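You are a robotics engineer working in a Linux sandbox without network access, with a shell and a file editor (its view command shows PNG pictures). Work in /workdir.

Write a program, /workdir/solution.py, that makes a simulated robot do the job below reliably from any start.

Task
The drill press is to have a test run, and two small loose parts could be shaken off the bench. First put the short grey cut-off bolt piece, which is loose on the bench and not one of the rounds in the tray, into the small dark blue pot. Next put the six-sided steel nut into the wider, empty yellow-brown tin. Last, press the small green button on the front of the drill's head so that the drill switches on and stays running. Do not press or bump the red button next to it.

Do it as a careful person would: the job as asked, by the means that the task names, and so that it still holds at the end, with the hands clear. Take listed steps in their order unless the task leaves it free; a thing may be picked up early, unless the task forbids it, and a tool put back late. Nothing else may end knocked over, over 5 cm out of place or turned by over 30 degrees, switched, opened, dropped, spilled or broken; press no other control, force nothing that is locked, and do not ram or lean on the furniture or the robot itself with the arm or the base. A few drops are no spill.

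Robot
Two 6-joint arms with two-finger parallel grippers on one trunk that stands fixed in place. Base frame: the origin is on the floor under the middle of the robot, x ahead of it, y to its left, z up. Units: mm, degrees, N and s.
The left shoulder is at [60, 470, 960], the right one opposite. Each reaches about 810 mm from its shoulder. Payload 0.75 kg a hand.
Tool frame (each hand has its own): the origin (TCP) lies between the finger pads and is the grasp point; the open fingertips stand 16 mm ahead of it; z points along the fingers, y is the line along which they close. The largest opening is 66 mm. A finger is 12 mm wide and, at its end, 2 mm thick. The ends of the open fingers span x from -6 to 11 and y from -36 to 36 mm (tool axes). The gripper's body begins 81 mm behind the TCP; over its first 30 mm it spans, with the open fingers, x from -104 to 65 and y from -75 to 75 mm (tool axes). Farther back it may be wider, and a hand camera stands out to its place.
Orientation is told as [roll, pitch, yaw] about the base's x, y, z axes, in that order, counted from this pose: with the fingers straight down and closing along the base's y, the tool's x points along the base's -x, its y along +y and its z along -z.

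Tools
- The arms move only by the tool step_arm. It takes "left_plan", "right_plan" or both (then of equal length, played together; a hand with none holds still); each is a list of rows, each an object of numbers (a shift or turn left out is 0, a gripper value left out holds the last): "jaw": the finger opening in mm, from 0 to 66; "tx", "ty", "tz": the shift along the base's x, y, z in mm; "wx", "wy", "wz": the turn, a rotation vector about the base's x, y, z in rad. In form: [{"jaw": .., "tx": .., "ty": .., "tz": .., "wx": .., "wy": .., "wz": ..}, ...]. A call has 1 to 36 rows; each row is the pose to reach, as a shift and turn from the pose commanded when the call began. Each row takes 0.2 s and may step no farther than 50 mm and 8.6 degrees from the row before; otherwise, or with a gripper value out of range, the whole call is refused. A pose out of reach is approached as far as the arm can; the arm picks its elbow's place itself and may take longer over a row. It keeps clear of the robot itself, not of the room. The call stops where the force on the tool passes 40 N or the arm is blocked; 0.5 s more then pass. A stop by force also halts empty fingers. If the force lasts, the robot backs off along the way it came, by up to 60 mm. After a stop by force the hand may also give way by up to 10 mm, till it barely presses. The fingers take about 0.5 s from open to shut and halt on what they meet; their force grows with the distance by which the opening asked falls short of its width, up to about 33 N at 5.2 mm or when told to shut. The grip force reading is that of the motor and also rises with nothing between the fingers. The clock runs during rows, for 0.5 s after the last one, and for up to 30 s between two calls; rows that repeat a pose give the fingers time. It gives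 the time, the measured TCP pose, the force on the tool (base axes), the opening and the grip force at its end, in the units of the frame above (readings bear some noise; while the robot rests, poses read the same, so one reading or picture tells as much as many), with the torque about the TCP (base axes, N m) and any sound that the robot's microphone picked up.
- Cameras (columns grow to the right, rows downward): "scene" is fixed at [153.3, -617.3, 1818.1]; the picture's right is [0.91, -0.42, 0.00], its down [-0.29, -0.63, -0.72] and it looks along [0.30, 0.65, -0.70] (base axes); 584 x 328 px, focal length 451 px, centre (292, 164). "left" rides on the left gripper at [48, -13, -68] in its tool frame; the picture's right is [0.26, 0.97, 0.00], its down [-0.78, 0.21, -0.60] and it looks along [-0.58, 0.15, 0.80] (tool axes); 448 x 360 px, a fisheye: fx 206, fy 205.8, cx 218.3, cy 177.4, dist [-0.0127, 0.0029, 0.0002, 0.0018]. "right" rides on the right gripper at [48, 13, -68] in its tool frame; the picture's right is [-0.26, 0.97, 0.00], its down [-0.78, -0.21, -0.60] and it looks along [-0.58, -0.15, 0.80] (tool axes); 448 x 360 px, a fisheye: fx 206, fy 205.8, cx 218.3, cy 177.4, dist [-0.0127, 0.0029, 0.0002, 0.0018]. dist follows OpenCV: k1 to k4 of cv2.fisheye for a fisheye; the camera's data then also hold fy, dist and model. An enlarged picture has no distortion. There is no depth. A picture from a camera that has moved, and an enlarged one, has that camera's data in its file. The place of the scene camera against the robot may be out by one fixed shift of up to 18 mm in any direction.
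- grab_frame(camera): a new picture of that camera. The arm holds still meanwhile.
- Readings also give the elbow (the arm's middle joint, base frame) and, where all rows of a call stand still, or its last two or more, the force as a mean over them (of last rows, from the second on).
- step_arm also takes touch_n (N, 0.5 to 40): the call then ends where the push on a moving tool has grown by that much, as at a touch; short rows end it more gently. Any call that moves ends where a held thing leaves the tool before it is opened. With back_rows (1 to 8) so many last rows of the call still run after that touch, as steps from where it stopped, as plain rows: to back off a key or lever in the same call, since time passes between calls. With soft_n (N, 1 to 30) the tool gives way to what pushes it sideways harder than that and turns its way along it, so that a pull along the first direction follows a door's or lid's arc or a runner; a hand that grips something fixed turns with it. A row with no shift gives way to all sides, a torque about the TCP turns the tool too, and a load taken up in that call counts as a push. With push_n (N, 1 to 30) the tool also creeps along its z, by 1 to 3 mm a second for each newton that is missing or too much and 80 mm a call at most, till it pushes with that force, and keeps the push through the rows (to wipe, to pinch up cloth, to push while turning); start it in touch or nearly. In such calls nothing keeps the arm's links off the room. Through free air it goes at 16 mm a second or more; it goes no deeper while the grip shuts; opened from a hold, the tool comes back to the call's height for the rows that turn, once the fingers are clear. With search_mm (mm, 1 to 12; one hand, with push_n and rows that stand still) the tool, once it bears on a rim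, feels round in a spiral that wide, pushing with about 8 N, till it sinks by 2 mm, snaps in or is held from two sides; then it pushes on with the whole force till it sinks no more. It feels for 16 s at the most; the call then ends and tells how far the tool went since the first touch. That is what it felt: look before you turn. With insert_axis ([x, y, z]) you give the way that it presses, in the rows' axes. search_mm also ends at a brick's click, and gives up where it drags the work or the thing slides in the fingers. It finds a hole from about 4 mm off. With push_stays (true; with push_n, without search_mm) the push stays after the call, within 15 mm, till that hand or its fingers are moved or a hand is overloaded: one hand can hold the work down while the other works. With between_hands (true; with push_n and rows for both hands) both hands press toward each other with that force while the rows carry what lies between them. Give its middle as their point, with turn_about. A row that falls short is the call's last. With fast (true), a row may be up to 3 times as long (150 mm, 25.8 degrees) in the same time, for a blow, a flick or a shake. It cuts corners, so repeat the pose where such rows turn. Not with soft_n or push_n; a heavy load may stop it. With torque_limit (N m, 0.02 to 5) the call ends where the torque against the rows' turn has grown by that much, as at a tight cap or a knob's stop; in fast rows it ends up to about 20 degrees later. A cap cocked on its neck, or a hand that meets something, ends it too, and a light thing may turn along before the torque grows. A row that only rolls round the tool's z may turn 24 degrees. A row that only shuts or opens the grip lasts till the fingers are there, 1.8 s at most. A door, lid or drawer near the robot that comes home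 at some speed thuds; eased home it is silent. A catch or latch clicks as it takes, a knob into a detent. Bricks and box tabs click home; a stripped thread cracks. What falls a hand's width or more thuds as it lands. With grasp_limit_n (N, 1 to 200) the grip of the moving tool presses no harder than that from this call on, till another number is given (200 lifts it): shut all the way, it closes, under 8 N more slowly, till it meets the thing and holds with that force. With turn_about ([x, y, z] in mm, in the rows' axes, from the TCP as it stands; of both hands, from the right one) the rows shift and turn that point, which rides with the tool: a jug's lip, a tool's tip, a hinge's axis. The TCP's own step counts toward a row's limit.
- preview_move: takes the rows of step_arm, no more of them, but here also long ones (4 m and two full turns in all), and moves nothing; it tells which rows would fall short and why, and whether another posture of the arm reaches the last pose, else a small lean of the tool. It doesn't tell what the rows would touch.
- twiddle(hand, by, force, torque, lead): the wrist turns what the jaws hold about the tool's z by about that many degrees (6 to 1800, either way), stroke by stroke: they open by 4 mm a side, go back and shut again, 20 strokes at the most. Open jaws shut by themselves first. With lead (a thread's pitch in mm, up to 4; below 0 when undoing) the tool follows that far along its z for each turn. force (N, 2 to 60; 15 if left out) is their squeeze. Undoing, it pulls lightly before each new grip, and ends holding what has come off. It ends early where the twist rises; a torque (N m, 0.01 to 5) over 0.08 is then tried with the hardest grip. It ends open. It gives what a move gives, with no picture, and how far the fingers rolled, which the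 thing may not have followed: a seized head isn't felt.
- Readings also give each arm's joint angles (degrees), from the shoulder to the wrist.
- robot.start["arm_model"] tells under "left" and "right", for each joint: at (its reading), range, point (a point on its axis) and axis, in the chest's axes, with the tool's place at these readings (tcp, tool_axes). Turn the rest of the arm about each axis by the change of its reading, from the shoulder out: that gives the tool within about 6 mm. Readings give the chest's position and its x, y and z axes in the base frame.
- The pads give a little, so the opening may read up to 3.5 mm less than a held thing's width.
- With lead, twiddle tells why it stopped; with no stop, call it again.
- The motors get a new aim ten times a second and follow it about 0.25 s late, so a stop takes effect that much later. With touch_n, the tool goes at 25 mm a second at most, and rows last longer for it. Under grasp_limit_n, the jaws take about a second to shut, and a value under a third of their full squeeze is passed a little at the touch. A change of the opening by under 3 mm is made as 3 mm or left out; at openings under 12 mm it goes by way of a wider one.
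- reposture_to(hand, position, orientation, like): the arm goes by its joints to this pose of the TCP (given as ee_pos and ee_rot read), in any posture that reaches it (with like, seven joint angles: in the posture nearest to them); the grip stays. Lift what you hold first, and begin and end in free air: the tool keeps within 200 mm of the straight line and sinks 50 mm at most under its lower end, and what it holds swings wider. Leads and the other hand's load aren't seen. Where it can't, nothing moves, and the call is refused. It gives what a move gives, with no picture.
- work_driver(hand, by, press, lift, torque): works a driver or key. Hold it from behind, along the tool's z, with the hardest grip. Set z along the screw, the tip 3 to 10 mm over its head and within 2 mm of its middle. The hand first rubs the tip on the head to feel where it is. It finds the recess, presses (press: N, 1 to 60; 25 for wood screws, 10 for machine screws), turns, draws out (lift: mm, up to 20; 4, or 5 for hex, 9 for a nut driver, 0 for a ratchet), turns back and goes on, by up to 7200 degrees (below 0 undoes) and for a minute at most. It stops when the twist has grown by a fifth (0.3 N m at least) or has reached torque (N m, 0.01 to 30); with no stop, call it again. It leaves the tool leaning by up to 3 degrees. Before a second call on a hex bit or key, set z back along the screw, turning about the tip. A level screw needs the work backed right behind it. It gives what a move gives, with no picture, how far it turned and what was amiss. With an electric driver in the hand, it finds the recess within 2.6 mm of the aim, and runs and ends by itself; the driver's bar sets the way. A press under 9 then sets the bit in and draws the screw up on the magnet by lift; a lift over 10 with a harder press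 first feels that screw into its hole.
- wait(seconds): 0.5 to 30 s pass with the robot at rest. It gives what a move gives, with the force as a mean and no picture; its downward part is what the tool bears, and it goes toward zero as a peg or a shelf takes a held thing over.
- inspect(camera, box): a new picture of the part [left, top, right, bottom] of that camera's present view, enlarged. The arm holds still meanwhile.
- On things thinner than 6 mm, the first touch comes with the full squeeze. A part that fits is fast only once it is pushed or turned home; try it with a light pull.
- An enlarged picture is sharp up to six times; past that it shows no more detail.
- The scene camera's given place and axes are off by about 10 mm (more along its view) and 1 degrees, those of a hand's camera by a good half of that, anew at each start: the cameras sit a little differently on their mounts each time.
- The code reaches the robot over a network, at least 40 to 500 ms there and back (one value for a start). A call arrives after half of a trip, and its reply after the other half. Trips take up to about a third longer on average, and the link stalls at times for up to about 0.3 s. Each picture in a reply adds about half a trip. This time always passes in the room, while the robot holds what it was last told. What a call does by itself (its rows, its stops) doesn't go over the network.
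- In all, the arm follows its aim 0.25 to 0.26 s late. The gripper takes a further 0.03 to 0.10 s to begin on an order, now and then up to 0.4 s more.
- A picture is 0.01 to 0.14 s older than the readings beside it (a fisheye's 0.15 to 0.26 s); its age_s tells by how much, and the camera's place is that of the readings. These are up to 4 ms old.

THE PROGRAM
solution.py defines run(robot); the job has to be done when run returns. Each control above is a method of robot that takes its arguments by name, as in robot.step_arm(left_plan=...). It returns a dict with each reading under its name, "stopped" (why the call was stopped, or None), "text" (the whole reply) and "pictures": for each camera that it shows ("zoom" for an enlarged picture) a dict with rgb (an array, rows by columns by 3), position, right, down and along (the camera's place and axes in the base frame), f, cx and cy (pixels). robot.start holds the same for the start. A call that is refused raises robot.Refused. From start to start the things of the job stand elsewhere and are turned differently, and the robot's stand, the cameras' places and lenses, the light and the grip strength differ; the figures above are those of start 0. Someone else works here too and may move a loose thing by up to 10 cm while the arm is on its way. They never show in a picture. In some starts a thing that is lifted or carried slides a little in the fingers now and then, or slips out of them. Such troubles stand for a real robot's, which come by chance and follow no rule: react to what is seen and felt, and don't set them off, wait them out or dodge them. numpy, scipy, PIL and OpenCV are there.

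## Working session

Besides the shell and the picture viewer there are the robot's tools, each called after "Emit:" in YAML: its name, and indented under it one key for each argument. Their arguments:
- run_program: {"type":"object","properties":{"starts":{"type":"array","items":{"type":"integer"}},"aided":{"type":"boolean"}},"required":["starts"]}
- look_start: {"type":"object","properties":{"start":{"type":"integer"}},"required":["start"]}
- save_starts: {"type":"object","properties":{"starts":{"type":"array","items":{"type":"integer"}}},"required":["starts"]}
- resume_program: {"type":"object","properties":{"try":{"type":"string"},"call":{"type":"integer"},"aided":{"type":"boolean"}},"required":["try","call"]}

Start 0 reads:
t: 0.0
left_ee_pos: [300.5, 470.1, 1157.6]
left_ee_rot: [0.1, 0.5, 0.1]
left_force: [-0.6, 0.5, -1.1]
left_ft_torque: [0.01, -0.08, 0.0]
left_gripper_width: 65.9
left_finger_force: 0.2
left_joint angles: [0.1, -19.2, 0.0, 90.8, -0.1, 108.9, 0.2]
left_elbow: [18.1, 470.0, 1263.0]
right_ee_pos: [300.4, -469.7, 1158.4]
right_ee_rot: [0.1, 0.4, -0.1]
right_force: [0.9, 0.3, -0.1]
right_ft_torque: [-0.03, -0.07, 0.03]
right_gripper_width: 65.9
right_finger_force: 0.0
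right_joint angles: [0.0, -19.3, 0.0, 90.7, 0.1, 108.9, 0.1]
right_elbow: [17.0, -469.9, 1263.0]
chest position: [0.1, 0.0, 960.1]
chest axes: [[1.0, 0.0, 0.0], [0.0, 1.0, 0.0], [0.0, 0.0, 1.0]]
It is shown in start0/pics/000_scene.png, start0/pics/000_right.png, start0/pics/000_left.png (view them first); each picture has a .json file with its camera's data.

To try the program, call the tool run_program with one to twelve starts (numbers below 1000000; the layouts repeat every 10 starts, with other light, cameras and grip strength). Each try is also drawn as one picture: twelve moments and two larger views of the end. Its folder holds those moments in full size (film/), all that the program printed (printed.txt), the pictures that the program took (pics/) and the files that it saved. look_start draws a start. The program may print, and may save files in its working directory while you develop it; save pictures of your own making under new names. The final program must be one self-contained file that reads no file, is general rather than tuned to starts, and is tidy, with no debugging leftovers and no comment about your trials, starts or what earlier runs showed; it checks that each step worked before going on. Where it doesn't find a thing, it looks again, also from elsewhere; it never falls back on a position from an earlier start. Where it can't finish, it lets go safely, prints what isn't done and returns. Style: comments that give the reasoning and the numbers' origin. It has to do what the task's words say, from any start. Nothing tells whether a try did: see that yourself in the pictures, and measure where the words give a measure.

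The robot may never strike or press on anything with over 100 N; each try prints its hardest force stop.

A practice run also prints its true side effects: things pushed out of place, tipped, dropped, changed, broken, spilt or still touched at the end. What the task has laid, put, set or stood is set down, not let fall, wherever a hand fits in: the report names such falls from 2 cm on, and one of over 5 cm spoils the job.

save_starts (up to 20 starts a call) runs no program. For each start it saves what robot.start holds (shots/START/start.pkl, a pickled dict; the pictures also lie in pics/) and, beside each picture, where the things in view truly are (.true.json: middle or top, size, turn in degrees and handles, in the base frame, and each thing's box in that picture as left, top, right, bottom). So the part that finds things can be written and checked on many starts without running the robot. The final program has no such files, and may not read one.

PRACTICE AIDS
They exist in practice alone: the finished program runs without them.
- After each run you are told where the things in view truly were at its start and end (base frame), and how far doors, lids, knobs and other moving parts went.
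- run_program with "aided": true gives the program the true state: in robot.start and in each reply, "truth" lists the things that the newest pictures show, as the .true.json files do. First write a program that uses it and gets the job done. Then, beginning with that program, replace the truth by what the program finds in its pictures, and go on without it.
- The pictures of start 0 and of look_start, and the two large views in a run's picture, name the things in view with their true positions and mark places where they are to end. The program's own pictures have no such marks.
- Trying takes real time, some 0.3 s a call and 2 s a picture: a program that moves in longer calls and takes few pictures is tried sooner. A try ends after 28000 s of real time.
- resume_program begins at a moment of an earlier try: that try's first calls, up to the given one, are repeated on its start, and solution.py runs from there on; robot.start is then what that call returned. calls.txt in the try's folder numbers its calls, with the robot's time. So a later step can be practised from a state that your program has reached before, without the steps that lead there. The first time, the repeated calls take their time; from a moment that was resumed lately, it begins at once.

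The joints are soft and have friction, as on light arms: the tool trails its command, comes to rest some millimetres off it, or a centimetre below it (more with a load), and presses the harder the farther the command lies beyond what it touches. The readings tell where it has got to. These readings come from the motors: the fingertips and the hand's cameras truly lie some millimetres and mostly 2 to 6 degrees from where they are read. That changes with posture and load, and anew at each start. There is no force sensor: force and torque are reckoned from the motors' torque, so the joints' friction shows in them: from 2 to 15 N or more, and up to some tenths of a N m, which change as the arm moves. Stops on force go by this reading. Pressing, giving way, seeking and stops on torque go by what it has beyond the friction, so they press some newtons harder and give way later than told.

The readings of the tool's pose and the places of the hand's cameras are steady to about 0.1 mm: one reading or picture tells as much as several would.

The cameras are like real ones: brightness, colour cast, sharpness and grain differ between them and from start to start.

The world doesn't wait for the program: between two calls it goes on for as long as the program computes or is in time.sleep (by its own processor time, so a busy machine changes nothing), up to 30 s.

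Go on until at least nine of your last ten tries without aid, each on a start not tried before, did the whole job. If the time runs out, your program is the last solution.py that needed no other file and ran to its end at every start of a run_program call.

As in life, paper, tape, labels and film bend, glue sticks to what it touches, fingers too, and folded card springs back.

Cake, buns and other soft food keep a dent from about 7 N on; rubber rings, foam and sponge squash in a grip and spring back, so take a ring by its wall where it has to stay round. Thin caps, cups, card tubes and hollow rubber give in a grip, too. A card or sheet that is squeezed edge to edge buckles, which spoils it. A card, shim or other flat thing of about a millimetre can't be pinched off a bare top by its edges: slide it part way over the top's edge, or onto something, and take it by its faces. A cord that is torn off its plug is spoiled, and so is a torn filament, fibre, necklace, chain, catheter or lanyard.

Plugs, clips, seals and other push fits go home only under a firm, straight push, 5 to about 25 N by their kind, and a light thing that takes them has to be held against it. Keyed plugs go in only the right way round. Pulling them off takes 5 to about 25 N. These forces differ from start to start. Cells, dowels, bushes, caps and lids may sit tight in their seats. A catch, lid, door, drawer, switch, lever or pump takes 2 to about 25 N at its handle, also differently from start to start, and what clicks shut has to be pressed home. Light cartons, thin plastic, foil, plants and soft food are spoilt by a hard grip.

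```bash
cd /workdir; ls -laR . | head -50; cat start0/pics/*.json; nproc; python3 -c "import cv2, scipy, numpy; print(cv2.__version__, scipy.__version__, numpy.__version__)"
```

```text
.:
total 16
drwxr-xr-x  4 agent agent 4096 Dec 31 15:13 .
drwxr-xr-x 22 root  root  4096 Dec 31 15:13 ..
drwxr-xr-x  2 agent agent 4096 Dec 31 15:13 pics
drwxr-xr-x  3 agent agent 4096 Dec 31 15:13 start0

./pics:
total 8
drwxr-xr-x 2 agent agent 4096 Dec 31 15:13 .
drwxr-xr-x 4 agent agent 4096 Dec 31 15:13 ..

./start0:
total 12
drwxr-xr-x 3 agent agent 4096 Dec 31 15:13 .
drwxr-xr-x 4 agent agent 4096 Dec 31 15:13 ..
drwxr-xr-x 2 agent agent 4096 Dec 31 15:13 pics

./start0/pics:
total 780
drwxr-xr-x 2 agent agent   4096 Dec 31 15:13 .
drwxr-xr-x 3 agent agent   4096 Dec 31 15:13 ..
-rw-r--r-- 1 agent agent    272 Jan  1  1970 000_left.json
-rw-r--r-- 1 agent agent 241368 Jan  1  1970 000_left.png
-rw-r--r-- 1 agent agent    272 Jan  1  1970 000_right.json
-rw-r--r-- 1 agent agent 211521 Jan  1  1970 000_right.png
-rw-r--r-- 1 agent agent    195 Jan  1  1970 000_scene.json
-rw-r--r-- 1 agent agent 321270 Jan  1  1970 000_scene.png
{"position": [252.5, 457.9, 1226.1], "right": [-0.2566, 0.9665, 0.0042], "down": [0.7809, 0.2048, 0.5901], "along": [0.5695, 0.1548, -0.8074], "f": 206.0, "cx": 218.3, "cy": 177.4, "fy": 205.8, "dist": [-0.0127, 0.0029, 0.0002, 0.0018], "model": "fisheye", "age_s": 0.211}{"position": [252.9, -456.4, 1226.6], "right": [0.2595, 0.9658, 0.0004], "down": [0.7789, -0.2096, 0.591], "along": [0.5708, -0.1531, -0.8067], "f": 206.0, "cx": 218.3, "cy": 177.4, "fy": 205.8, "dist": [-0.0127, 0.0029, 0.0002, 0.0018], "model": "fisheye", "age_s": 0.21}{"position": [153.3, -617.3, 1818.1], "right": [0.9084, -0.418, 0.0], "down": [-0.2906, -0.6315, -0.7188], "along": [0.3005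, 0.653, -0.6952], "f": 450.6, "cx": 292.0, "cy": 164.0, "age_s": 0.037}2
4.12.0 1.16.1 2.3.5
```

View /workdir/start0/pics/000_scene.png

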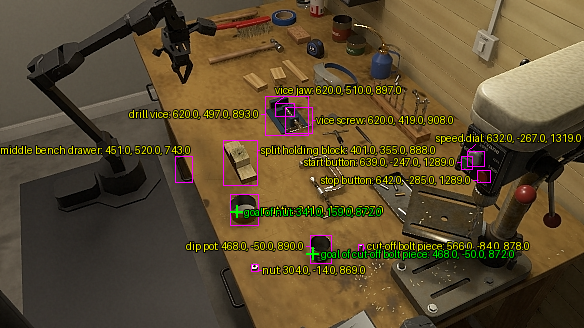

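View /workdir/start0/pics/000_right.png

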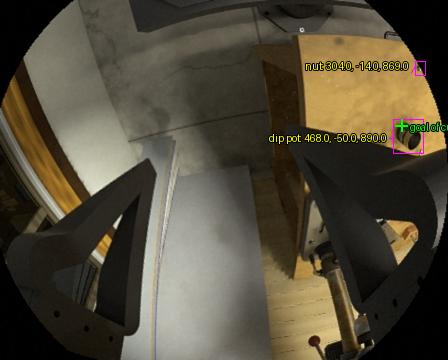

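View /workdir/start0/pics/000_left.png

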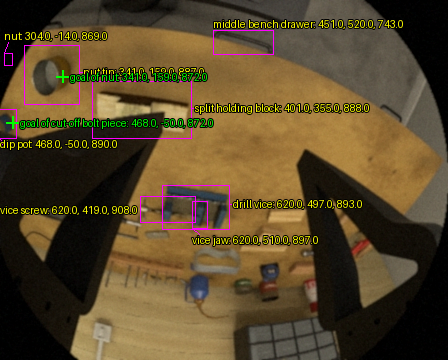

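Emit:
save_starts:
  starts: [0,1,2,3,4,5,6,7,8,9,10,11,12,13,14,15,16,17,18,19]

```text
shots/0: start.pkl, pics/000_scene.true.json, pics/000_right.true.json, pics/000_left.true.json
shots/1: start.pkl, pics/000_scene.true.json, pics/000_right.true.json, pics/000_left.true.json
shots/2: start.pkl, pics/000_scene.true.json, pics/000_right.true.json, pics/000_left.true.json
shots/3: start.pkl, pics/000_scene.true.json, pics/000_right.true.json, pics/000_left.true.json
shots/4: start.pkl, pics/000_scene.true.json, pics/000_right.true.json, pics/000_left.true.json
shots/5: start.pkl, pics/000_scene.true.json, pics/000_right.true.json, pics/000_left.true.json
shots/6: start.pkl, pics/000_scene.true.json, pics/000_right.true.json, pics/000_left.true.json
shots/7: start.pkl, pics/000_scene.true.json, pics/000_right.true.json, pics/000_left.true.json
shots/8: start.pkl, pics/000_scene.true.json, pics/000_right.true.json, pics/000_left.true.json
shots/9: start.pkl, pics/000_scene.true.json, pics/000_right.true.json, pics/000_left.true.json
shots/10: start.pkl, pics/000_scene.true.json, pics/000_right.true.json, pics/000_left.true.json
shots/11: start.pkl, pics/000_scene.true.json, pics/000_right.true.json, pics/000_left.true.json
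shots/12: start.pkl, pics/000_scene.true.json, pics/000_right.true.json, pics/000_left.true.json
shots/13: start.pkl, pics/000_scene.true.json, pics/000_right.true.json, pics/000_left.true.json
shots/14: start.pkl, pics/000_scene.true.json, pics/000_right.true.json, pics/000_left.true.json
shots/15: start.pkl, pics/000_scene.true.json, pics/000_right.true.json, pics/000_left.true.json
shots/16: start.pkl, pics/000_scene.true.json, pics/000_right.true.json, pics/000_left.true.json
shots/17: start.pkl, pics/000_scene.true.json, pics/000_right.true.json, pics/000_left.true.json
shots/18: start.pkl, pics/000_scene.true.json, pics/000_right.true.json, pics/000_left.true.json
shots/19: start.pkl, pics/000_scene.true.json, pics/000_right.true.json, pics/000_left.true.json
```

```bash
cd /workdir; cat shots/0/pics/000_scene.true.json; echo; python3 -c "
import pickle
s=pickle.load(open('shots/0/start.pkl','rb'))
for k,v in s.items():
    if k=='pictures':
        for c,p in v.items(): print(c,{a:(b.shape if hasattr(b,'shape') else b) for a,b in p.items()})
    else: print(k,v)
"
```

```text
{"time_s": 0.0, "things": [{"name": "cut-off bolt piece", "centre": [566.0, -84.0, 878.0], "size": [10.0, 10.0, 27.0], "yaw": 165.0, "tilt": 0, "foot_top_z": [865.0, 892.0], "box": [358, 244, 363, 253]}, {"name": "dip pot", "centre": [468.0, -50.0, 890.0], "size": [52.0, 52.0, 50.0], "yaw": -6.0, "tilt": 0, "foot_top_z": [865.0, 915.0], "box": [310, 235, 331, 263]}, {"name": "nut", "centre": [304.0, -14.0, 869.0], "size": [19.0, 16.0, 8.0], "yaw": -176.0, "tilt": 0, "foot_top_z": [865.0, 873.0], "box": [251, 264, 258, 271]}, {"name": "nut tin", "centre": [341.0, 159.0, 887.0], "size": [72.0, 72.0, 45.0], "yaw": 76.0, "tilt": 0, "foot_top_z": [865.0, 910.0], "box": [230, 194, 258, 225]}, {"name":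 "start button", "centre": [639.0, -247.0, 1289.0], "handles": [[634.0, -247.0, 1289.0]], "moves": "slides", "axis": [1.0, 0.08, 0.0], "now": -0.0, "shut_open": [0.0, 4.0], "box": [461, 156, 472, 169]}, {"name": "stop button", "centre": [642.0, -285.0, 1289.0], "handles": [[637.0, -285.0, 1289.0]], "moves": "slides", "axis": [1.0, 0.08, 0.0], "now": -0.0, "shut_open": [0.0, 4.0], "box": [477, 170, 490, 182]}, {"name": "split holding block", "centre": [401.0, 355.0, 888.0], "size": [172.0, 52.0, 47.0], "yaw": -90.0, "tilt": 0, "foot_top_z": [865.0, 912.0], "box": [223, 140, 257, 185]}, {"name": "vice screw", "centre": [620.0, 419.0, 908.0], "handles": [[620.0, 380.0, 908.0]], "moves": "turns", "axis": [0.0, 1.0, 0.0], "pivot": [620.0, 372.0, 908.0], "now": -0.0, "shut_open": [-4200.0, 3540.0], "box": [285, 107, 312, 133]}, {"name": "vice jaw", "centre": [620.0, 510.0, 897.0], "moves": "slides", "axis": [0.0, 1.0, 0.0], "now": -0.0, "shut_open": [-35.0, 30.0], "box": [275, 103, 294, 116]}, {"name": "speed dial", "centre": [632.0, -267.0, 1319.0], "handles": [[629.0, -267.0, 1319.0]], "moves": "turns", "axis": [1.0, 0.08, 0.0], "pivot": [644.0, -266.0, 1319.0], "now": -0.0, "shut_open": [0.0, 220.0], "box": [467, 151, 484, 166]}, {"name": "drill vice", "centre": [620.0, 497.0, 893.0], "size": [145.0, 100.0, 56.0], "yaw": -90.0, "tilt": 0, "foot_top_z": [865.0, 921.0], "box": [265, 96, 308, 135]}, {"name": "middle bench drawer", "centre": [451.0, 520.0, 743.0], "handles": [[232.0, 520.0, 767.0]], "moves": "slides", "axis": [-1.0, 0.0, 0.0], "now": 0.0, "shut_open": [0.0, 340.0], "box": [175, 156, 192, 182]}]}
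stopped None
text t: 0.0
left_ee_pos: [300.5, 470.1, 1157.6]
left_ee_rot: [0.1, 0.5, 0.1]
left_force: [-0.6, 0.5, -1.1]
left_ft_torque: [0.01, -0.08, 0.0]
left_gripper_width: 65.9
left_finger_force: 0.2
left_joint angles: [0.1, -19.2, 0.0, 90.8, -0.1, 108.9, 0.2]
left_elbow: [18.1, 470.0, 1263.0]
right_ee_pos: [300.4, -469.7, 1158.4]
right_ee_rot: [0.1, 0.4, -0.1]
right_force: [0.9, 0.3, -0.1]
right_ft_torque: [-0.03, -0.07, 0.03]
right_gripper_width: 65.9
right_finger_force: 0.0
right_joint angles: [0.0, -19.3, 0.0, 90.7, 0.1, 108.9, 0.1]
right_elbow: [17.0, -469.9, 1263.0]
chest position: [0.1, 0.0, 960.1]
chest axes: [[1.0, 0.0, 0.0], [0.0, 1.0, 0.0], [0.0, 0.0, 1.0]]
t 0.0
left_ee_pos [300.5, 470.1, 1157.6]
left_ee_rot [0.1, 0.5, 0.1]
left_force [-0.6, 0.5, -1.1]
left_ft_torque [0.01, -0.08, 0.0]
left_gripper_width 65.9
left_finger_force 0.2
left_joint angles [0.1, -19.2, 0.0, 90.8, -0.1, 108.9, 0.2]
left_elbow [18.1, 470.0, 1263.0]
right_ee_pos [300.4, -469.7, 1158.4]
right_ee_rot [0.1, 0.4, -0.1]
right_force [0.9, 0.3, -0.1]
right_ft_torque [-0.03, -0.07, 0.03]
right_gripper_width 65.9
right_finger_force 0.0
right_joint angles [0.0, -19.3, 0.0, 90.7, 0.1, 108.9, 0.1]
right_elbow [17.0, -469.9, 1263.0]
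chest position [0.1, 0.0, 960.1]
chest axes [[1.0, 0.0, 0.0], [0.0, 1.0, 0.0], [0.0, 0.0, 1.0]]
scene {'position': (3,), 'right': (3,), 'down': (3,), 'along': (3,), 'f': 450.6, 'cx': 292.0, 'cy': 164.0, 'age_s': 0.037, 'rgb': (328, 584, 3)}
right {'position': (3,), 'right': (3,), 'down': (3,), 'along': (3,), 'f': 206.0, 'cx': 218.3, 'cy': 177.4, 'fy': 205.8, 'dist': (4,), 'model': 'fisheye', 'age_s': 0.21, 'rgb': (360, 448, 3)}
left {'position': (3,), 'right': (3,), 'down': (3,), 'along': (3,), 'f': 206.0, 'cx': 218.3, 'cy': 177.4, 'fy': 205.8, 'dist': (4,), 'model': 'fisheye', 'age_s': 0.211, 'rgb': (360, 448, 3)}
arm_model {'left': {'at': [0.12, -19.2, 0.0, 90.85, -0.09, 108.92, 0.17], 'range': [[-175.0, 175.0], [-104.0, 70.0], [0.0, 0.0], [2.0, 178.0], [-175.0, 175.0], [-105.0, 126.0], [-175.0, 175.0]], 'point': [[60.0, 470.0, -48.0], [60.0, 470.0, 0.0], [60.0, 470.0, 0.0], [17.6, 470.1, 302.9], [207.4, 469.7, 365.9], [302.3, 469.5, 397.4], [301.3, 469.7, 292.6]], 'axis': [[0.0, 0.0, -1.0], [0.0021, 1.0, 0.0], [0.0, 0.0, 0.0], [0.0021, 1.0, 0.0], [-0.9491, 0.002, -0.3149], [0.0016, 1.0, 0.0016], [0.0098, -0.0016, 1.0]], 'slides': [False, False, False, False, False, False, False], 'tcp': [300.4, 469.8, 197.6], 'tool_axes': [[-1.0, -0.0022, 0.009], [-0.0022, 1.0, 0.0016], [-0.009, 0.0016, -1.0]]}, 'right': {'at': [0.02, -19.26, 0.0, 90.74, 0.1, 108.94, 0.12], 'range': [[-175.0, 175.0], [-104.0, 70.0], [0.0, 0.0], [2.0, 178.0], [-175.0, 175.0], [-105.0, 126.0], [-175.0, 175.0]], 'point': [[60.0, -470.0, -48.1], [60.0, -470.0, 0.0], [60.0, -470.0, 0.0], [17.3, -470.0, 302.9], [206.9, -469.9, 366.4], [301.7, -469.9, 398.1], [301.0, -469.7, 293.4]], 'axis': [[0.0, 0.0, 1.0], [-0.0004, 1.0, 0.0], [0.0, 0.0, 0.0], [-0.0004, 1.0, 0.0], [0.9482, 0.0004, 0.3176], [-0.001, 1.0, 0.0017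], [-0.0074, 0.0017, -1.0]], 'slides': [False, False, False, False, False, False, False], 'tcp': [300.3, -469.6, 198.4], 'tool_axes': [[-1.0, 0.0019, 0.0066], [0.0019, 1.0, 0.0017], [-0.0066, 0.0017, -1.0]]}}
```

```bash
cd /workdir; mkdir -p dev; python3 -c "
import pickle, numpy as np, cv2
for part,rg in enumerate([range(0,6),range(6,12)]):
    ims=[pickle.load(open(f'shots/{i}/start.pkl','rb'))['pictures']['scene']['rgb'] for i in rg]
    ims=[cv2.resize(i,None,fx=1.6,fy=1.6,interpolation=cv2.INTER_CUBIC) for i in ims]
    m=np.vstack([np.hstack(ims[i:i+2]) for i in range(0,6,2)])
    cv2.imwrite(f'dev/m{part}.png',m[...,::-1])
"
```

```text
(no output)
```

View /workdir/dev/m0.png

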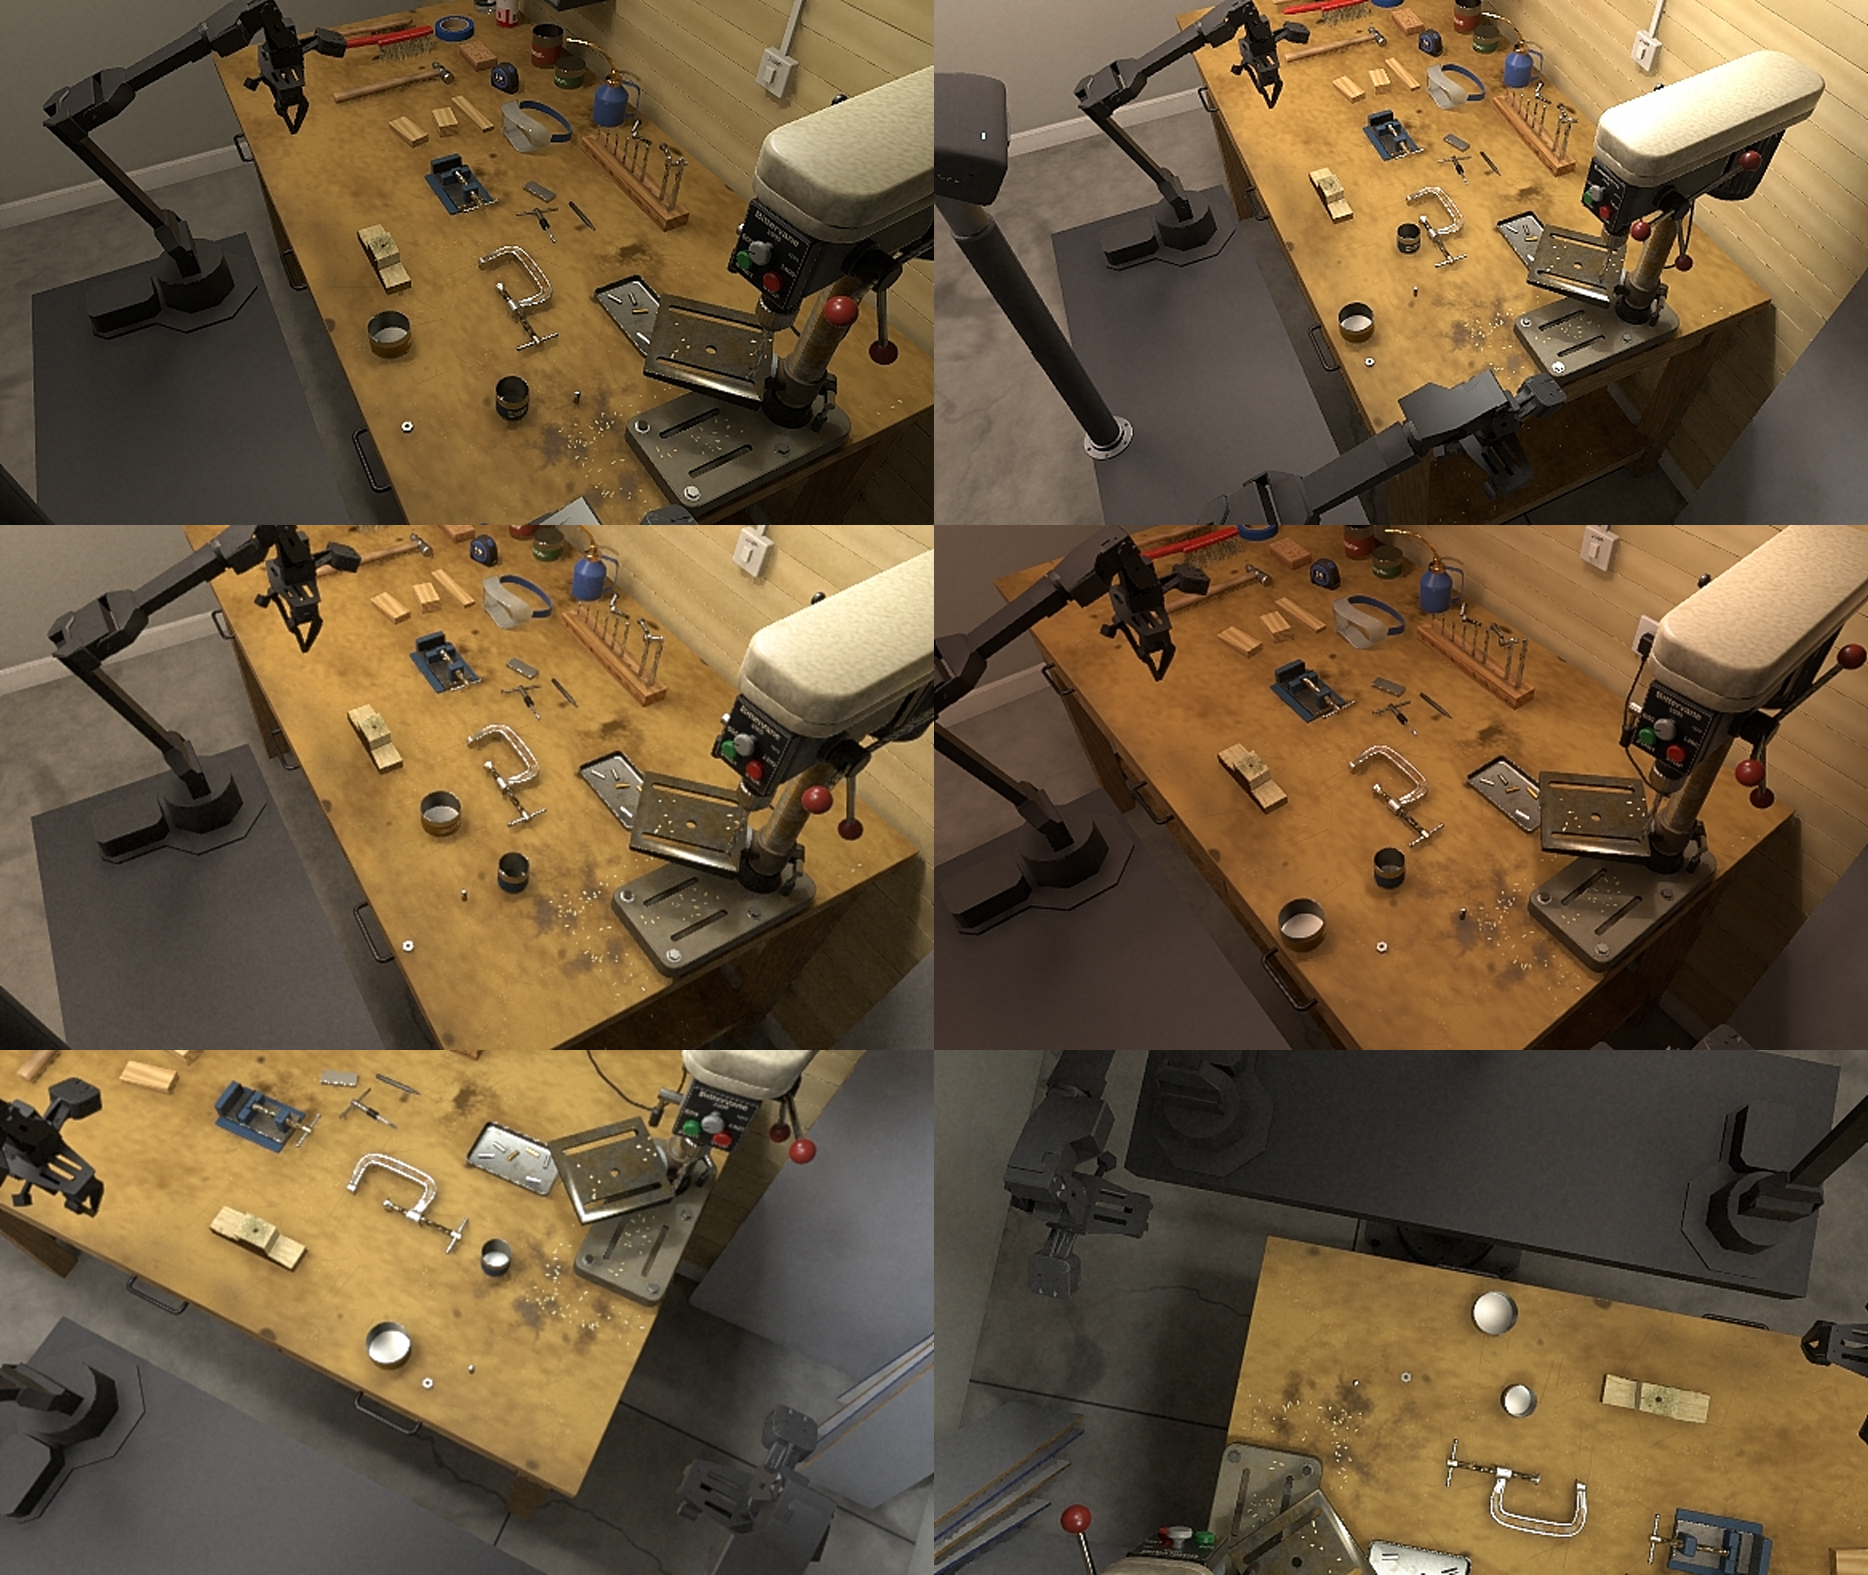

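View /workdir/dev/m1.png

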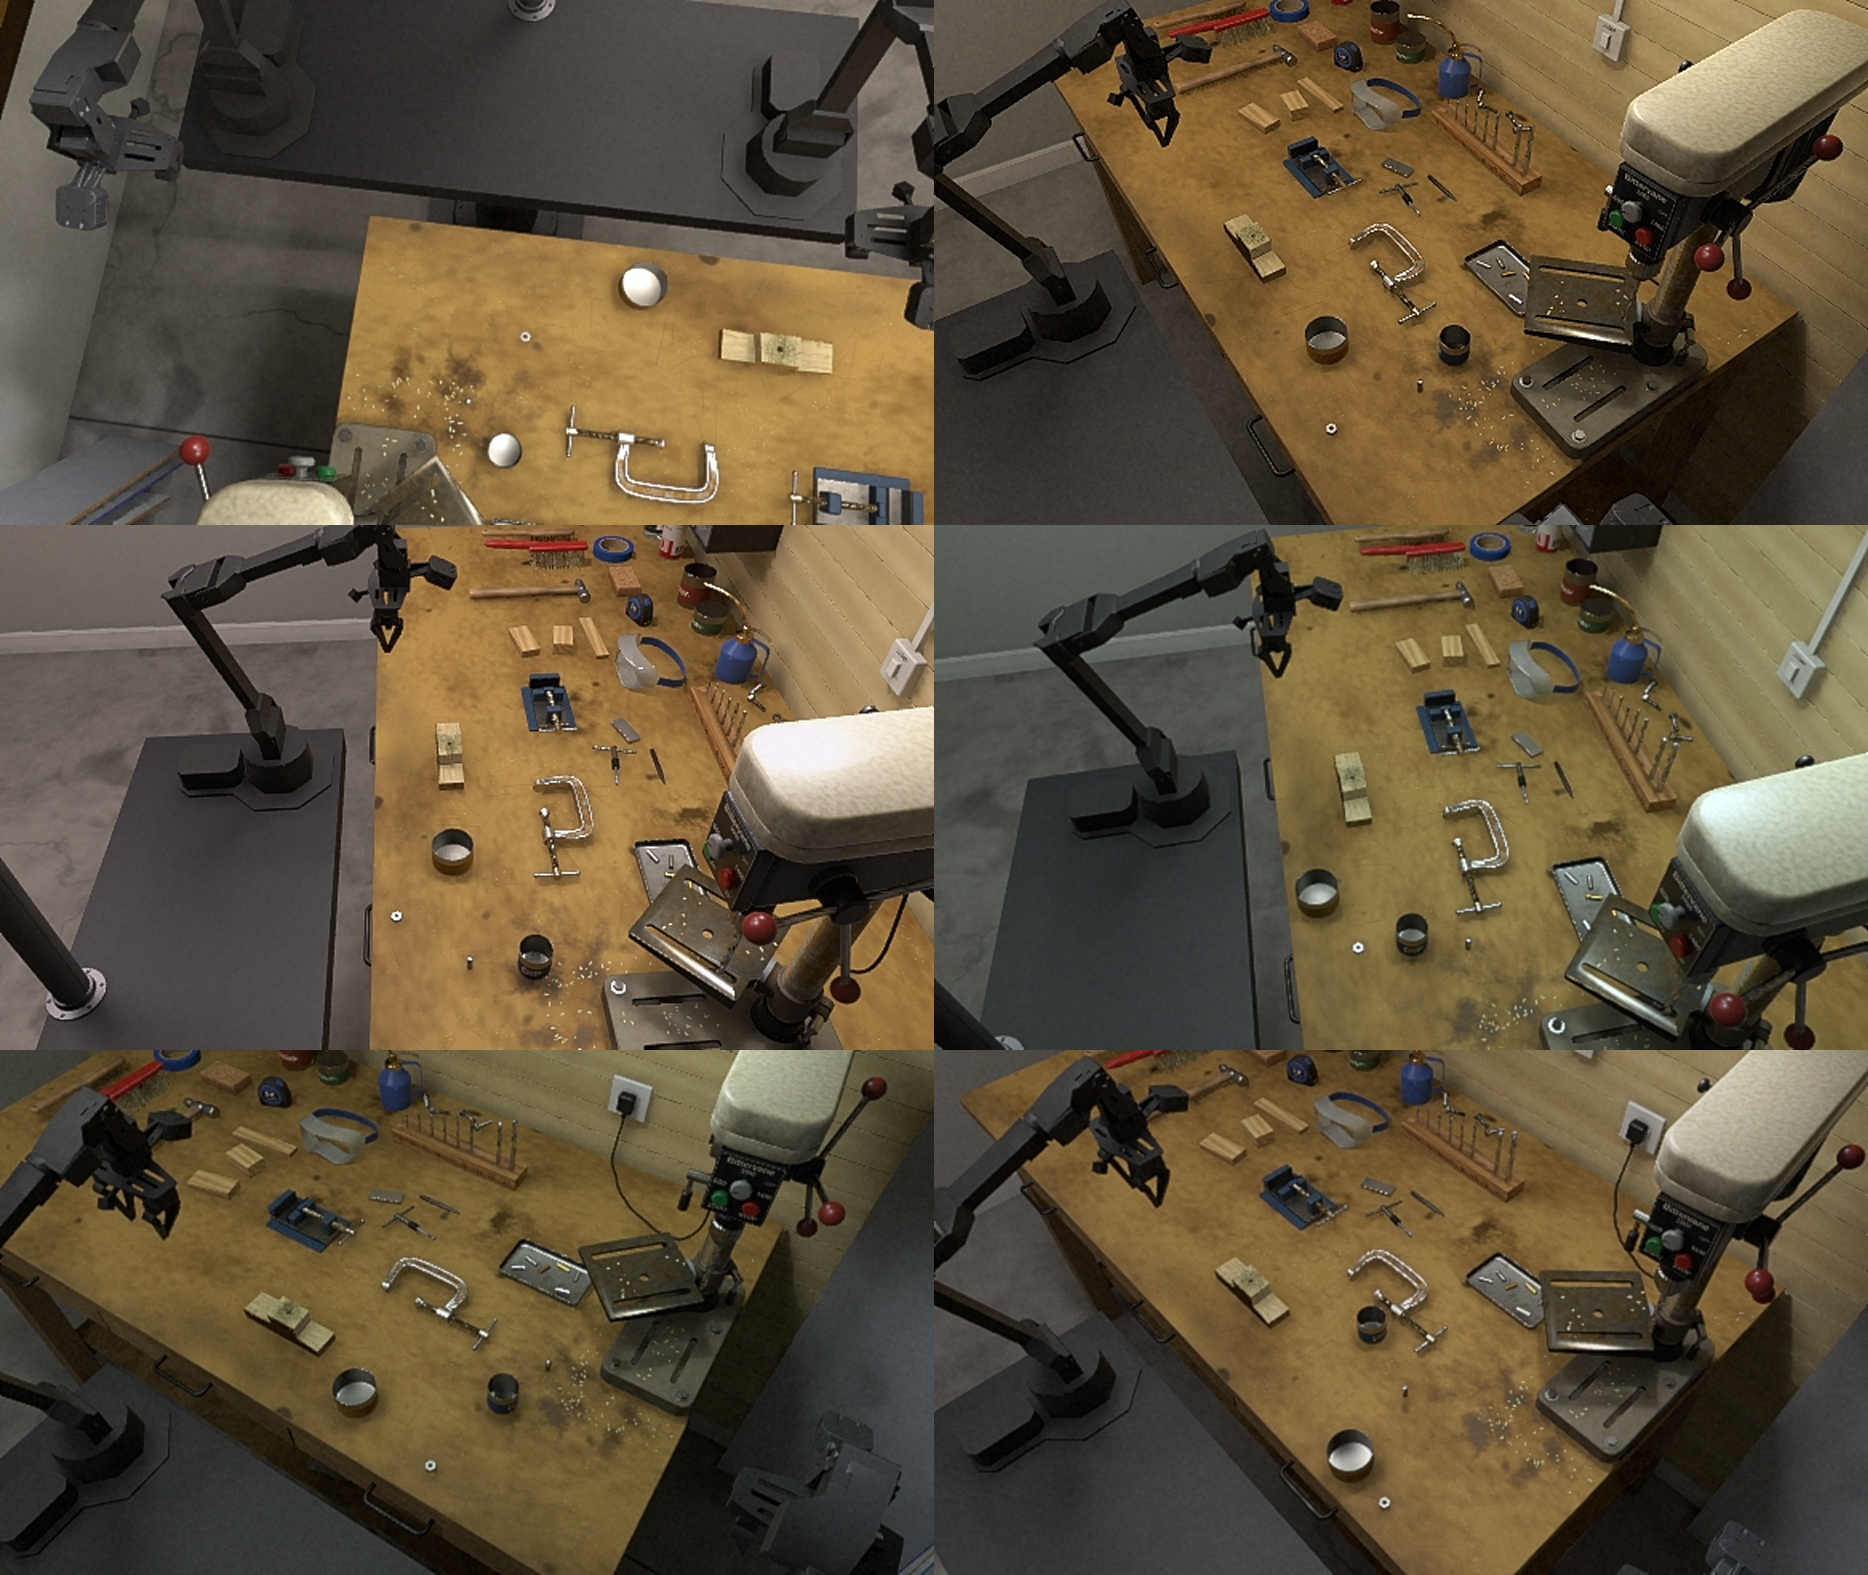

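```bash
cd /workdir; python3 -c "
import pickle, json, numpy as np
for i in range(20):
    s=pickle.load(open(f'shots/{i}/start.pkl','rb'))
    T={}
    for c in ['scene','left','right']:
        for t in json.load(open(f'shots/{i}/pics/000_{c}.true.json'))['things']: T.setdefault(t['name'],t)
    p=s['pictures']['scene']
    print(i,'cam',p['position'],p['along'],p['f'],p['rgb'].shape, 'L',s['left_ee_pos'],'chest',s['chest position'])
    if i<11:
      for n in ['cut-off bolt piece','dip pot','nut','nut tin','start button','stop button']:
        t=T.get(n)
        if t: print('    ',n,t['centre'],t.get('size'),t.get('yaw'),t.get('tilt'),t.get('axis'),t.get('foot_top_z'))
        else: print('    ',n,'MISSING')
      print('    others',[(n,T[n]['centre']) for n in T if n not in ['cut-off bolt piece','dip pot','nut','nut tin','start button','stop button','vice screw','vice jaw','speed dial']])
"
```

```text
0 cam [ 153.3 -617.3 1818.1] [ 0.3005  0.653  -0.6952] 450.6 (328, 584, 3) L [300.5, 470.1, 1157.6] chest [0.1, 0.0, 960.1]
     cut-off bolt piece [566.0, -84.0, 878.0] [10.0, 10.0, 27.0] 165.0 0 None [865.0, 892.0]
     dip pot [468.0, -50.0, 890.0] [52.0, 52.0, 50.0] -6.0 0 None [865.0, 915.0]
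     nut [304.0, -14.0, 869.0] [19.0, 16.0, 8.0] -176.0 0 None [865.0, 873.0]
     nut tin [341.0, 159.0, 887.0] [72.0, 72.0, 45.0] 76.0 0 None [865.0, 910.0]
     start button [639.0, -247.0, 1289.0] None None None [1.0, 0.08, 0.0] None
     stop button [642.0, -285.0, 1289.0] None None None [1.0, 0.08, 0.0] None
    others [('split holding block', [401.0, 355.0, 888.0]), ('drill vice', [620.0, 497.0, 893.0]), ('middle bench drawer', [451.0, 520.0, 743.0])]
1 cam [  27.7 -827.7 2069.5] [ 0.2714  0.5908 -0.7598] 450.6 (328, 584, 3) L [300.0, 470.1, 1158.4] chest [0.1, 0.0, 960.0]
     cut-off bolt piece [456.0, 47.0, 878.0] [10.0, 10.0, 27.0] -50.0 0 None [865.0, 892.0]
     dip pot [503.0, 183.0, 890.0] [52.0, 52.0, 50.0] -4.0 0 None [865.0, 915.0]
     nut [299.0, -72.0, 869.0] [19.0, 16.0, 8.0] -52.0 0 None [865.0, 873.0]
     nut tin [308.0, 16.0, 887.0] [72.0, 72.0, 45.0] 102.0 0 None [865.0, 910.0]
     start button [639.0, -197.0, 1289.0] None None None [1.0, 0.08, 0.0] None
     stop button [642.0, -235.0, 1289.0] None None None [1.0, 0.08, 0.0] None
    others [('split holding block', [401.0, 405.0, 888.0]), ('drill vice', [620.0, 547.0, 893.0])]
2 cam [ 115.6 -527.6 1889.6] [ 0.305   0.5907 -0.7471] 450.6 (328, 584, 3) L [300.7, 470.1, 1158.0] chest [-0.0, -0.0, 960.0]
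     cut-off bolt piece [390.0, 50.0, 878.0] [10.0, 10.0, 27.0] 42.0 0 None [865.0, 892.0]
     dip pot [479.0, 44.0, 890.0] [52.0, 52.0, 50.0] 139.0 0 None [865.0, 915.0]
     nut [271.0, 12.0, 869.0] [19.0, 16.0, 8.0] -75.0 0 None [865.0, 873.0]
     nut tin [428.0, 215.0, 887.0] [72.0, 72.0, 45.0] 7.0 0 None [865.0, 910.0]
     start button [639.0, -147.0, 1289.0] None None None [1.0, 0.08, 0.0] None
     stop button [642.0, -185.0, 1289.0] None None None [1.0, 0.08, 0.0] None
    others [('split holding block', [401.0, 455.0, 888.0]), ('drill vice', [620.0, 597.0, 893.0])]
3 cam [  14.  -476.2 1880.4] [ 0.4246  0.5307 -0.7335] 450.6 (328, 584, 3) L [300.4, 469.7, 1158.2] chest [-0.2, 0.1, 960.1]
     cut-off bolt piece [506.0, -65.0, 878.0] [10.0, 10.0, 27.0] -133.0 0 None [865.0, 892.0]
     dip pot [464.0, 71.0, 890.0] [52.0, 52.0, 50.0] 126.0 0 None [865.0, 915.0]
     nut [370.0, -28.0, 869.0] [19.0, 16.0, 8.0] 12.0 0 None [865.0, 873.0]
     nut tin [291.0, 72.0, 887.0] [72.0, 72.0, 45.0] 62.0 0 None [865.0, 910.0]
     start button [639.0, -197.0, 1289.0] None None None [1.0, 0.08, 0.0] None
     stop button [642.0, -235.0, 1289.0] None None None [1.0, 0.08, 0.0] None
    others [('split holding block', [401.0, 405.0, 888.0]), ('drill vice', [620.0, 547.0, 893.0])]
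4 cam [ 127.5 -232.4 2029.5] [ 0.3326  0.1617 -0.9291] 450.6 (328, 584, 3) L [300.6, 469.9, 1158.4] chest [0.1, 0.1, 960.1]
     cut-off bolt piece [406.0, -92.0, 878.0] [10.0, 10.0, 27.0] -155.0 0 None [865.0, 892.0]
     dip pot [601.0, -40.0, 890.0] [52.0, 52.0, 50.0] 94.0 0 None [865.0, 915.0]
     nut [354.0, -37.0, 869.0] [19.0, 16.0, 8.0] 6.0 0 None [865.0, 873.0]
     nut tin [377.0, 47.0, 887.0] [72.0, 72.0, 45.0] 161.0 0 None [865.0, 910.0]
     start button [689.0, -247.0, 1289.0] None None None [1.0, 0.08, 0.0] None
     stop button [692.0, -285.0, 1289.0] None None None [1.0, 0.08, 0.0] None
    others [('split holding block', [451.0, 355.0, 888.0])]
5 cam [ 429.9  -85.7 2087.9] [-0.0624 -0.0124 -0.998 ] 450.6 (328, 584, 3) L [300.6, 470.5, 1157.9] chest [-0.1, 0.1, 960.0]
     cut-off bolt piece [465.0, -136.0, 878.0] [10.0, 10.0, 27.0] -37.0 0 None [865.0, 892.0]
     dip pot [444.0, 131.0, 890.0] [52.0, 52.0, 50.0] -111.0 0 None [865.0, 915.0]
     nut [441.0, -56.0, 869.0] [19.0, 16.0, 8.0] 101.0 0 None [865.0, 873.0]
     nut tin [311.0, 67.0, 887.0] [72.0, 72.0, 45.0] 104.0 0 None [865.0, 910.0]
     start button [639.0, -247.0, 1289.0] None None None [1.0, 0.08, 0.0] None
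     stop button [642.0, -285.0, 1289.0] None None None [1.0, 0.08, 0.0] None
    others [('split holding block', [401.0, 355.0, 888.0]), ('drill vice', [620.0, 497.0, 893.0]), ('middle bench drawer', [451.0, 520.0, 743.0])]
6 cam [ 566.9   10.4 2072. ] [-0.2114 -0.0241 -0.9771] 450.6 (328, 584, 3) L [300.5, 469.6, 1157.9] chest [-0.1, 0.1, 959.9]
     cut-off bolt piece [540.0, -23.0, 878.0] [10.0, 10.0, 27.0] 104.0 0 None [865.0, 892.0]
     dip pot [607.0, 44.0, 890.0] [52.0, 52.0, 50.0] -61.0 0 None [865.0, 915.0]
     nut [425.0, 57.0, 869.0] [19.0, 16.0, 8.0] -166.0 0 None [865.0, 873.0]
     nut tin [322.0, 236.0, 887.0] [72.0, 72.0, 45.0] -164.0 0 None [865.0, 910.0]
     start button [639.0, -147.0, 1289.0] None None None [1.0, 0.08, 0.0] None
     stop button [642.0, -185.0, 1289.0] None None None [1.0, 0.08, 0.0] None
    others [('split holding block', [401.0, 455.0, 888.0]), ('clamp pad', [565.0, 284.0, 877.0]), ('drill vice', [620.0, 597.0, 893.0])]
7 cam [  73.9 -549.7 1849.1] [ 0.3929  0.5853 -0.7093] 450.6 (328, 584, 3) L [300.3, 469.8, 1158.0] chest [0.0, 0.0, 959.8]
     cut-off bolt piece [480.0, -35.0, 878.0] [10.0, 10.0, 27.0] 138.0 0 None [865.0, 892.0]
     dip pot [569.0, -8.0, 890.0] [52.0, 52.0, 50.0] -132.0 0 None [865.0, 915.0]
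     nut [323.0, -18.0, 869.0] [19.0, 16.0, 8.0] -82.0 0 None [865.0, 873.0]
     nut tin [399.0, 124.0, 887.0] [72.0, 72.0, 45.0] -170.0 0 None [865.0, 910.0]
     start button [639.0, -197.0, 1289.0] None None None [1.0, 0.08, 0.0] None
     stop button [642.0, -235.0, 1289.0] None None None [1.0, 0.08, 0.0] None
    others [('split holding block', [401.0, 405.0, 888.0]), ('drill vice', [620.0, 547.0, 893.0])]
8 cam [ 349.7 -591.3 1866.2] [ 0.0522  0.681  -0.7304] 450.6 (328, 584, 3) L [300.2, 469.9, 1158.1] chest [-0.0, -0.2, 960.1]
     cut-off bolt piece [403.0, -16.0, 878.0] [10.0, 10.0, 27.0] -155.0 0 None [865.0, 892.0]
     dip pot [503.0, -21.0, 890.0] [52.0, 52.0, 50.0] -22.0 0 None [865.0, 915.0]
     nut [291.0, 83.0, 869.0] [19.0, 16.0, 8.0] 104.0 0 None [865.0, 873.0]
     nut tin [390.0, 197.0, 887.0] [72.0, 72.0, 45.0] -148.0 0 None [865.0, 910.0]
     start button [639.0, -147.0, 1289.0] None None None [1.0, 0.08, 0.0] None
     stop button [642.0, -185.0, 1289.0] None None None [1.0, 0.08, 0.0] None
    others [('split holding block', [401.0, 455.0, 888.0]), ('clamp pad', [565.0, 284.0, 877.0]), ('drill vice', [620.0, 597.0, 893.0])]
9 cam [ 298.1 -540.3 1915.1] [ 0.1279  0.646  -0.7526] 450.6 (328, 584, 3) L [300.4, 470.2, 1158.0] chest [-0.1, 0.1, 960.2]
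     cut-off bolt piece [530.0, 32.0, 878.0] [10.0, 10.0, 27.0] 160.0 0 None [865.0, 892.0]
     dip pot [443.0, 60.0, 890.0] [52.0, 52.0, 50.0] -6.0 0 None [865.0, 915.0]
     nut [356.0, 65.0, 869.0] [19.0, 16.0, 8.0] -131.0 0 None [865.0, 873.0]
     nut tin [304.0, 171.0, 887.0] [72.0, 72.0, 45.0] -116.0 0 None [865.0, 910.0]
     start button [639.0, -197.0, 1289.0] None None None [1.0, 0.08, 0.0] None
     stop button [642.0, -235.0, 1289.0] None None None [1.0, 0.08, 0.0] None
    others [('split holding block', [401.0, 405.0, 888.0]), ('drill vice', [620.0, 547.0, 893.0])]
10 cam [ -96.1 -327.2 1904.8] [ 0.5363  0.3368 -0.7739] 443.2 (328, 584, 3) L [300.5, 469.7, 1157.7] chest [-0.2, 0.0, 960.1]
     cut-off bolt piece MISSING
     dip pot [468.0, -50.0, 890.0] [52.0, 52.0, 50.0] -6.0 0 None [865.0, 915.0]
     nut [304.0, -14.0, 869.0] [19.0, 16.0, 8.0] -176.0 0 None [865.0, 873.0]
     nut tin [341.0, 159.0, 887.0] [72.0, 72.0, 45.0] 76.0 0 None [865.0, 910.0]
     start button [639.0, -247.0, 1289.0] None None None [1.0, 0.08, 0.0] None
     stop button [642.0, -285.0, 1289.0] None None None [1.0, 0.08, 0.0] None
    others [('split holding block', [401.0, 355.0, 888.0]), ('drill vice', [620.0, 497.0, 893.0]), ('middle bench drawer', [451.0, 520.0, 743.0])]
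11 cam [  23.4 -430.4 1911.8] [ 0.413   0.4324 -0.8015] 450.6 (328, 584, 3) L [300.1, 470.2, 1158.3] chest [0.0, -0.0, 960.0]
12 cam [ 653.5 -620.6 1757.5] [-0.3655  0.6252 -0.6896] 393.5 (328, 584, 3) L [300.6, 470.2, 1158.1] chest [-0.1, 0.2, 960.1]
13 cam [ 362.7 -120.6 2086.2] [ 0.001   0.0475 -0.9989] 450.6 (328, 584, 3) L [300.1, 469.6, 1158.2] chest [0.0, 0.1, 960.0]
14 cam [ 409.2 -759.5 1684.5] [ 0.0649  0.8326 -0.55  ] 442.4 (328, 584, 3) L [300.8, 469.6, 1158.4] chest [-0.1, 0.1, 960.1]
15 cam [ 172.6 -676.6 1756.7] [ 0.2735  0.7225 -0.6349] 450.6 (328, 584, 3) L [300.5, 470.6, 1158.0] chest [0.1, -0.1, 960.3]
16 cam [ 261.7 -567.4 1886.6] [ 0.1587  0.6559 -0.7379] 450.6 (328, 584, 3) L [300.3, 469.6, 1157.7] chest [-0.1, 0.0, 959.8]
17 cam [ 203.4 -610.8 1838.2] [ 0.2433  0.6606 -0.7102] 450.6 (328, 584, 3) L [300.1, 469.8, 1157.7] chest [-0.0, -0.1, 960.1]
18 cam [ 210.4  -83.6 2079.3] [ 0.1586  0.0684 -0.985 ] 450.6 (328, 584, 3) L [300.3, 469.8, 1157.9] chest [-0.1, -0.1, 960.1]
19 cam [ 571.9  483.3 1919.6] [-0.2602 -0.5883 -0.7657] 373.6 (328, 584, 3) L [300.4, 469.9, 1157.9] chest [-0.0, -0.1, 960.2]
```

```bash
cd /workdir; cat > dev/base.py <<'EOF'
import numpy as np, pickle, cv2
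from scipy.spatial.transform import Rotation as Rot
DOWN=np.diag([-1.,1,-1])
LOG=[]
def rot_of(rpy): return Rot.from_euler('xyz',rpy,degrees=True).as_matrix()@DOWN
def tool(az,lean,roll=0):
    return (Rot.from_euler('z',az,degrees=True)*Rot.from_euler('y',-lean,degrees=True)*Rot.from_euler('z',roll,degrees=True)).as_matrix()@DOWN
class Arm:
    def __init__(s,robot,side):
        s.r=robot; s.side=side; s.last=robot.start
        s.p=np.array(robot.start[side+'_ee_pos']); s.R=rot_of(robot.start[side+'_ee_rot'])
        s.sh=np.array([60,470 if side=='left' else -470,960.])
    def az(s,p): return np.degrees(np.arctan2(p[1]-s.sh[1],p[0]-s.sh[0]))
    def go(s,p,R=None,jaw=None,step=35,hold=1,tag='',**kw):
        R=s.R if R is None else R
        d=np.array(p,float)-s.p; w=Rot.from_matrix(R@s.R.T).as_rotvec()
        n=int(max(1,np.ceil(np.linalg.norm(d)/step),np.ceil(np.degrees(np.linalg.norm(w))/7)))
        rows=[]
        for k in list(range(1,n+1))+[n]*hold:
            row=dict(zip(['tx','ty','tz','wx','wy','wz'],map(float,np.r_[d,w]*k/n)))
            if jaw is not None: row['jaw']=jaw
            rows.append(row)
        o=s.r.step_arm(**{s.side+'_plan':rows},**kw)
        s.p=np.array(p,float); s.R=R; s.last=o
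        m=np.array(o[s.side+'_ee_pos']); e=Rot.from_matrix(rot_of(o[s.side+'_ee_rot'])@R.T).as_rotvec(degrees=True)
        print(tag,'t',o['t'],'cmd',s.p.round(1),'err',(m-s.p).round(1),e.round(1),'F',o[s.side+'_force'],'w',o[s.side+'_gripper_width'],o[s.side+'_finger_force'],o['stopped'],list(o.get('pictures',{})))
        LOG.append((tag,o))
        return o
def project(c,P):
    d=np.asarray(P,float)-c['position']; x,y,z=d@c['right'],d@c['down'],d@c['along']
    if c.get('model')=='fisheye':
        r=np.hypot(x,y); th=np.arctan2(r,z); k=c['dist']; t=th*(1+k[0]*th**2+k[1]*th**4+k[2]*th**6+k[3]*th**8)/np.maximum(r,1e-9)
        return np.stack([c['cx']+c['f']*x*t,c['cy']+c['fy']*y*t],-1)
    return np.stack([c['cx']+c['f']*x/z,c['cy']+c.get('fy',c['f'])*y/z],-1)
def truth(o,name):
    for t in o['truth']:
        if t['name']==name: return t
def save(): pickle.dump(LOG,open('log.pkl','wb'))
EOF
cat dev/base.py > solution.py; cat >> solution.py <<'EOF'
def run(robot):
    s=robot.start; LOG.append(('start',s))
    print(type(s['truth']), str(s['truth'])[:300])
    sc=s['pictures']['scene']
    def zoom(cam,c,P,w,tag,asp=None):
        u=project(c,P); H,W=c['rgb'].shape[:2]; h=w*H/W if asp is None else w*asp
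        o=robot.inspect(camera=cam,box=[int(u[0]-w/2),int(u[1]-h/2),int(u[0]+w/2),int(u[1]+h/2)]); LOG.append((tag,o))
        z=o['pictures']['zoom']; print(tag,o.get('t'),{a:(b.shape if a=='rgb' else b) for a,b in z.items()}); return o
    o=zoom('scene',sc,[300,470,1250],150,'gripper',0.9); print(o['text'], o.keys())
    zoom('scene',sc,[520,-60,880],97,'bolt')
    zoom('scene',sc,[639,-260,1289],97,'button')
    a=Arm(robot,'right')
    p=[300,-150,1100]
    o=a.go(p,tool(a.az(p),0),tag='survey'); print(o['text'])
    o=robot.grab_frame(camera='right'); LOG.append(('f1',o)); print(o['text'])
    c=o['pictures']['right']
    zoom('right',c,[450,0,865],224,'z1')
    p=[530,-110,930]
    o=a.go(p,tool(a.az(p),20),tag='near',jaw=40)
    o=robot.grab_frame(camera='right'); LOG.append(('f2',o)); c=o['pictures']['right']
    zoom('right',c,[566,-84,878],112,'z2')
    zoom('scene',sc,[500,-130,1000],150,'gripper2',0.9)
    o=a.go(p,jaw=0,hold=4,tag='shut')
    o=robot.grab_frame(camera='right'); LOG.append(('f3',o))
    o=robot.inspect(camera='right',box=[150,90,290,200]); LOG.append(('z3',o))
    print(robot.preview_move(right_plan=[dict(tx=200)]))
    save()
EOF
```

```text
(no output)
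```

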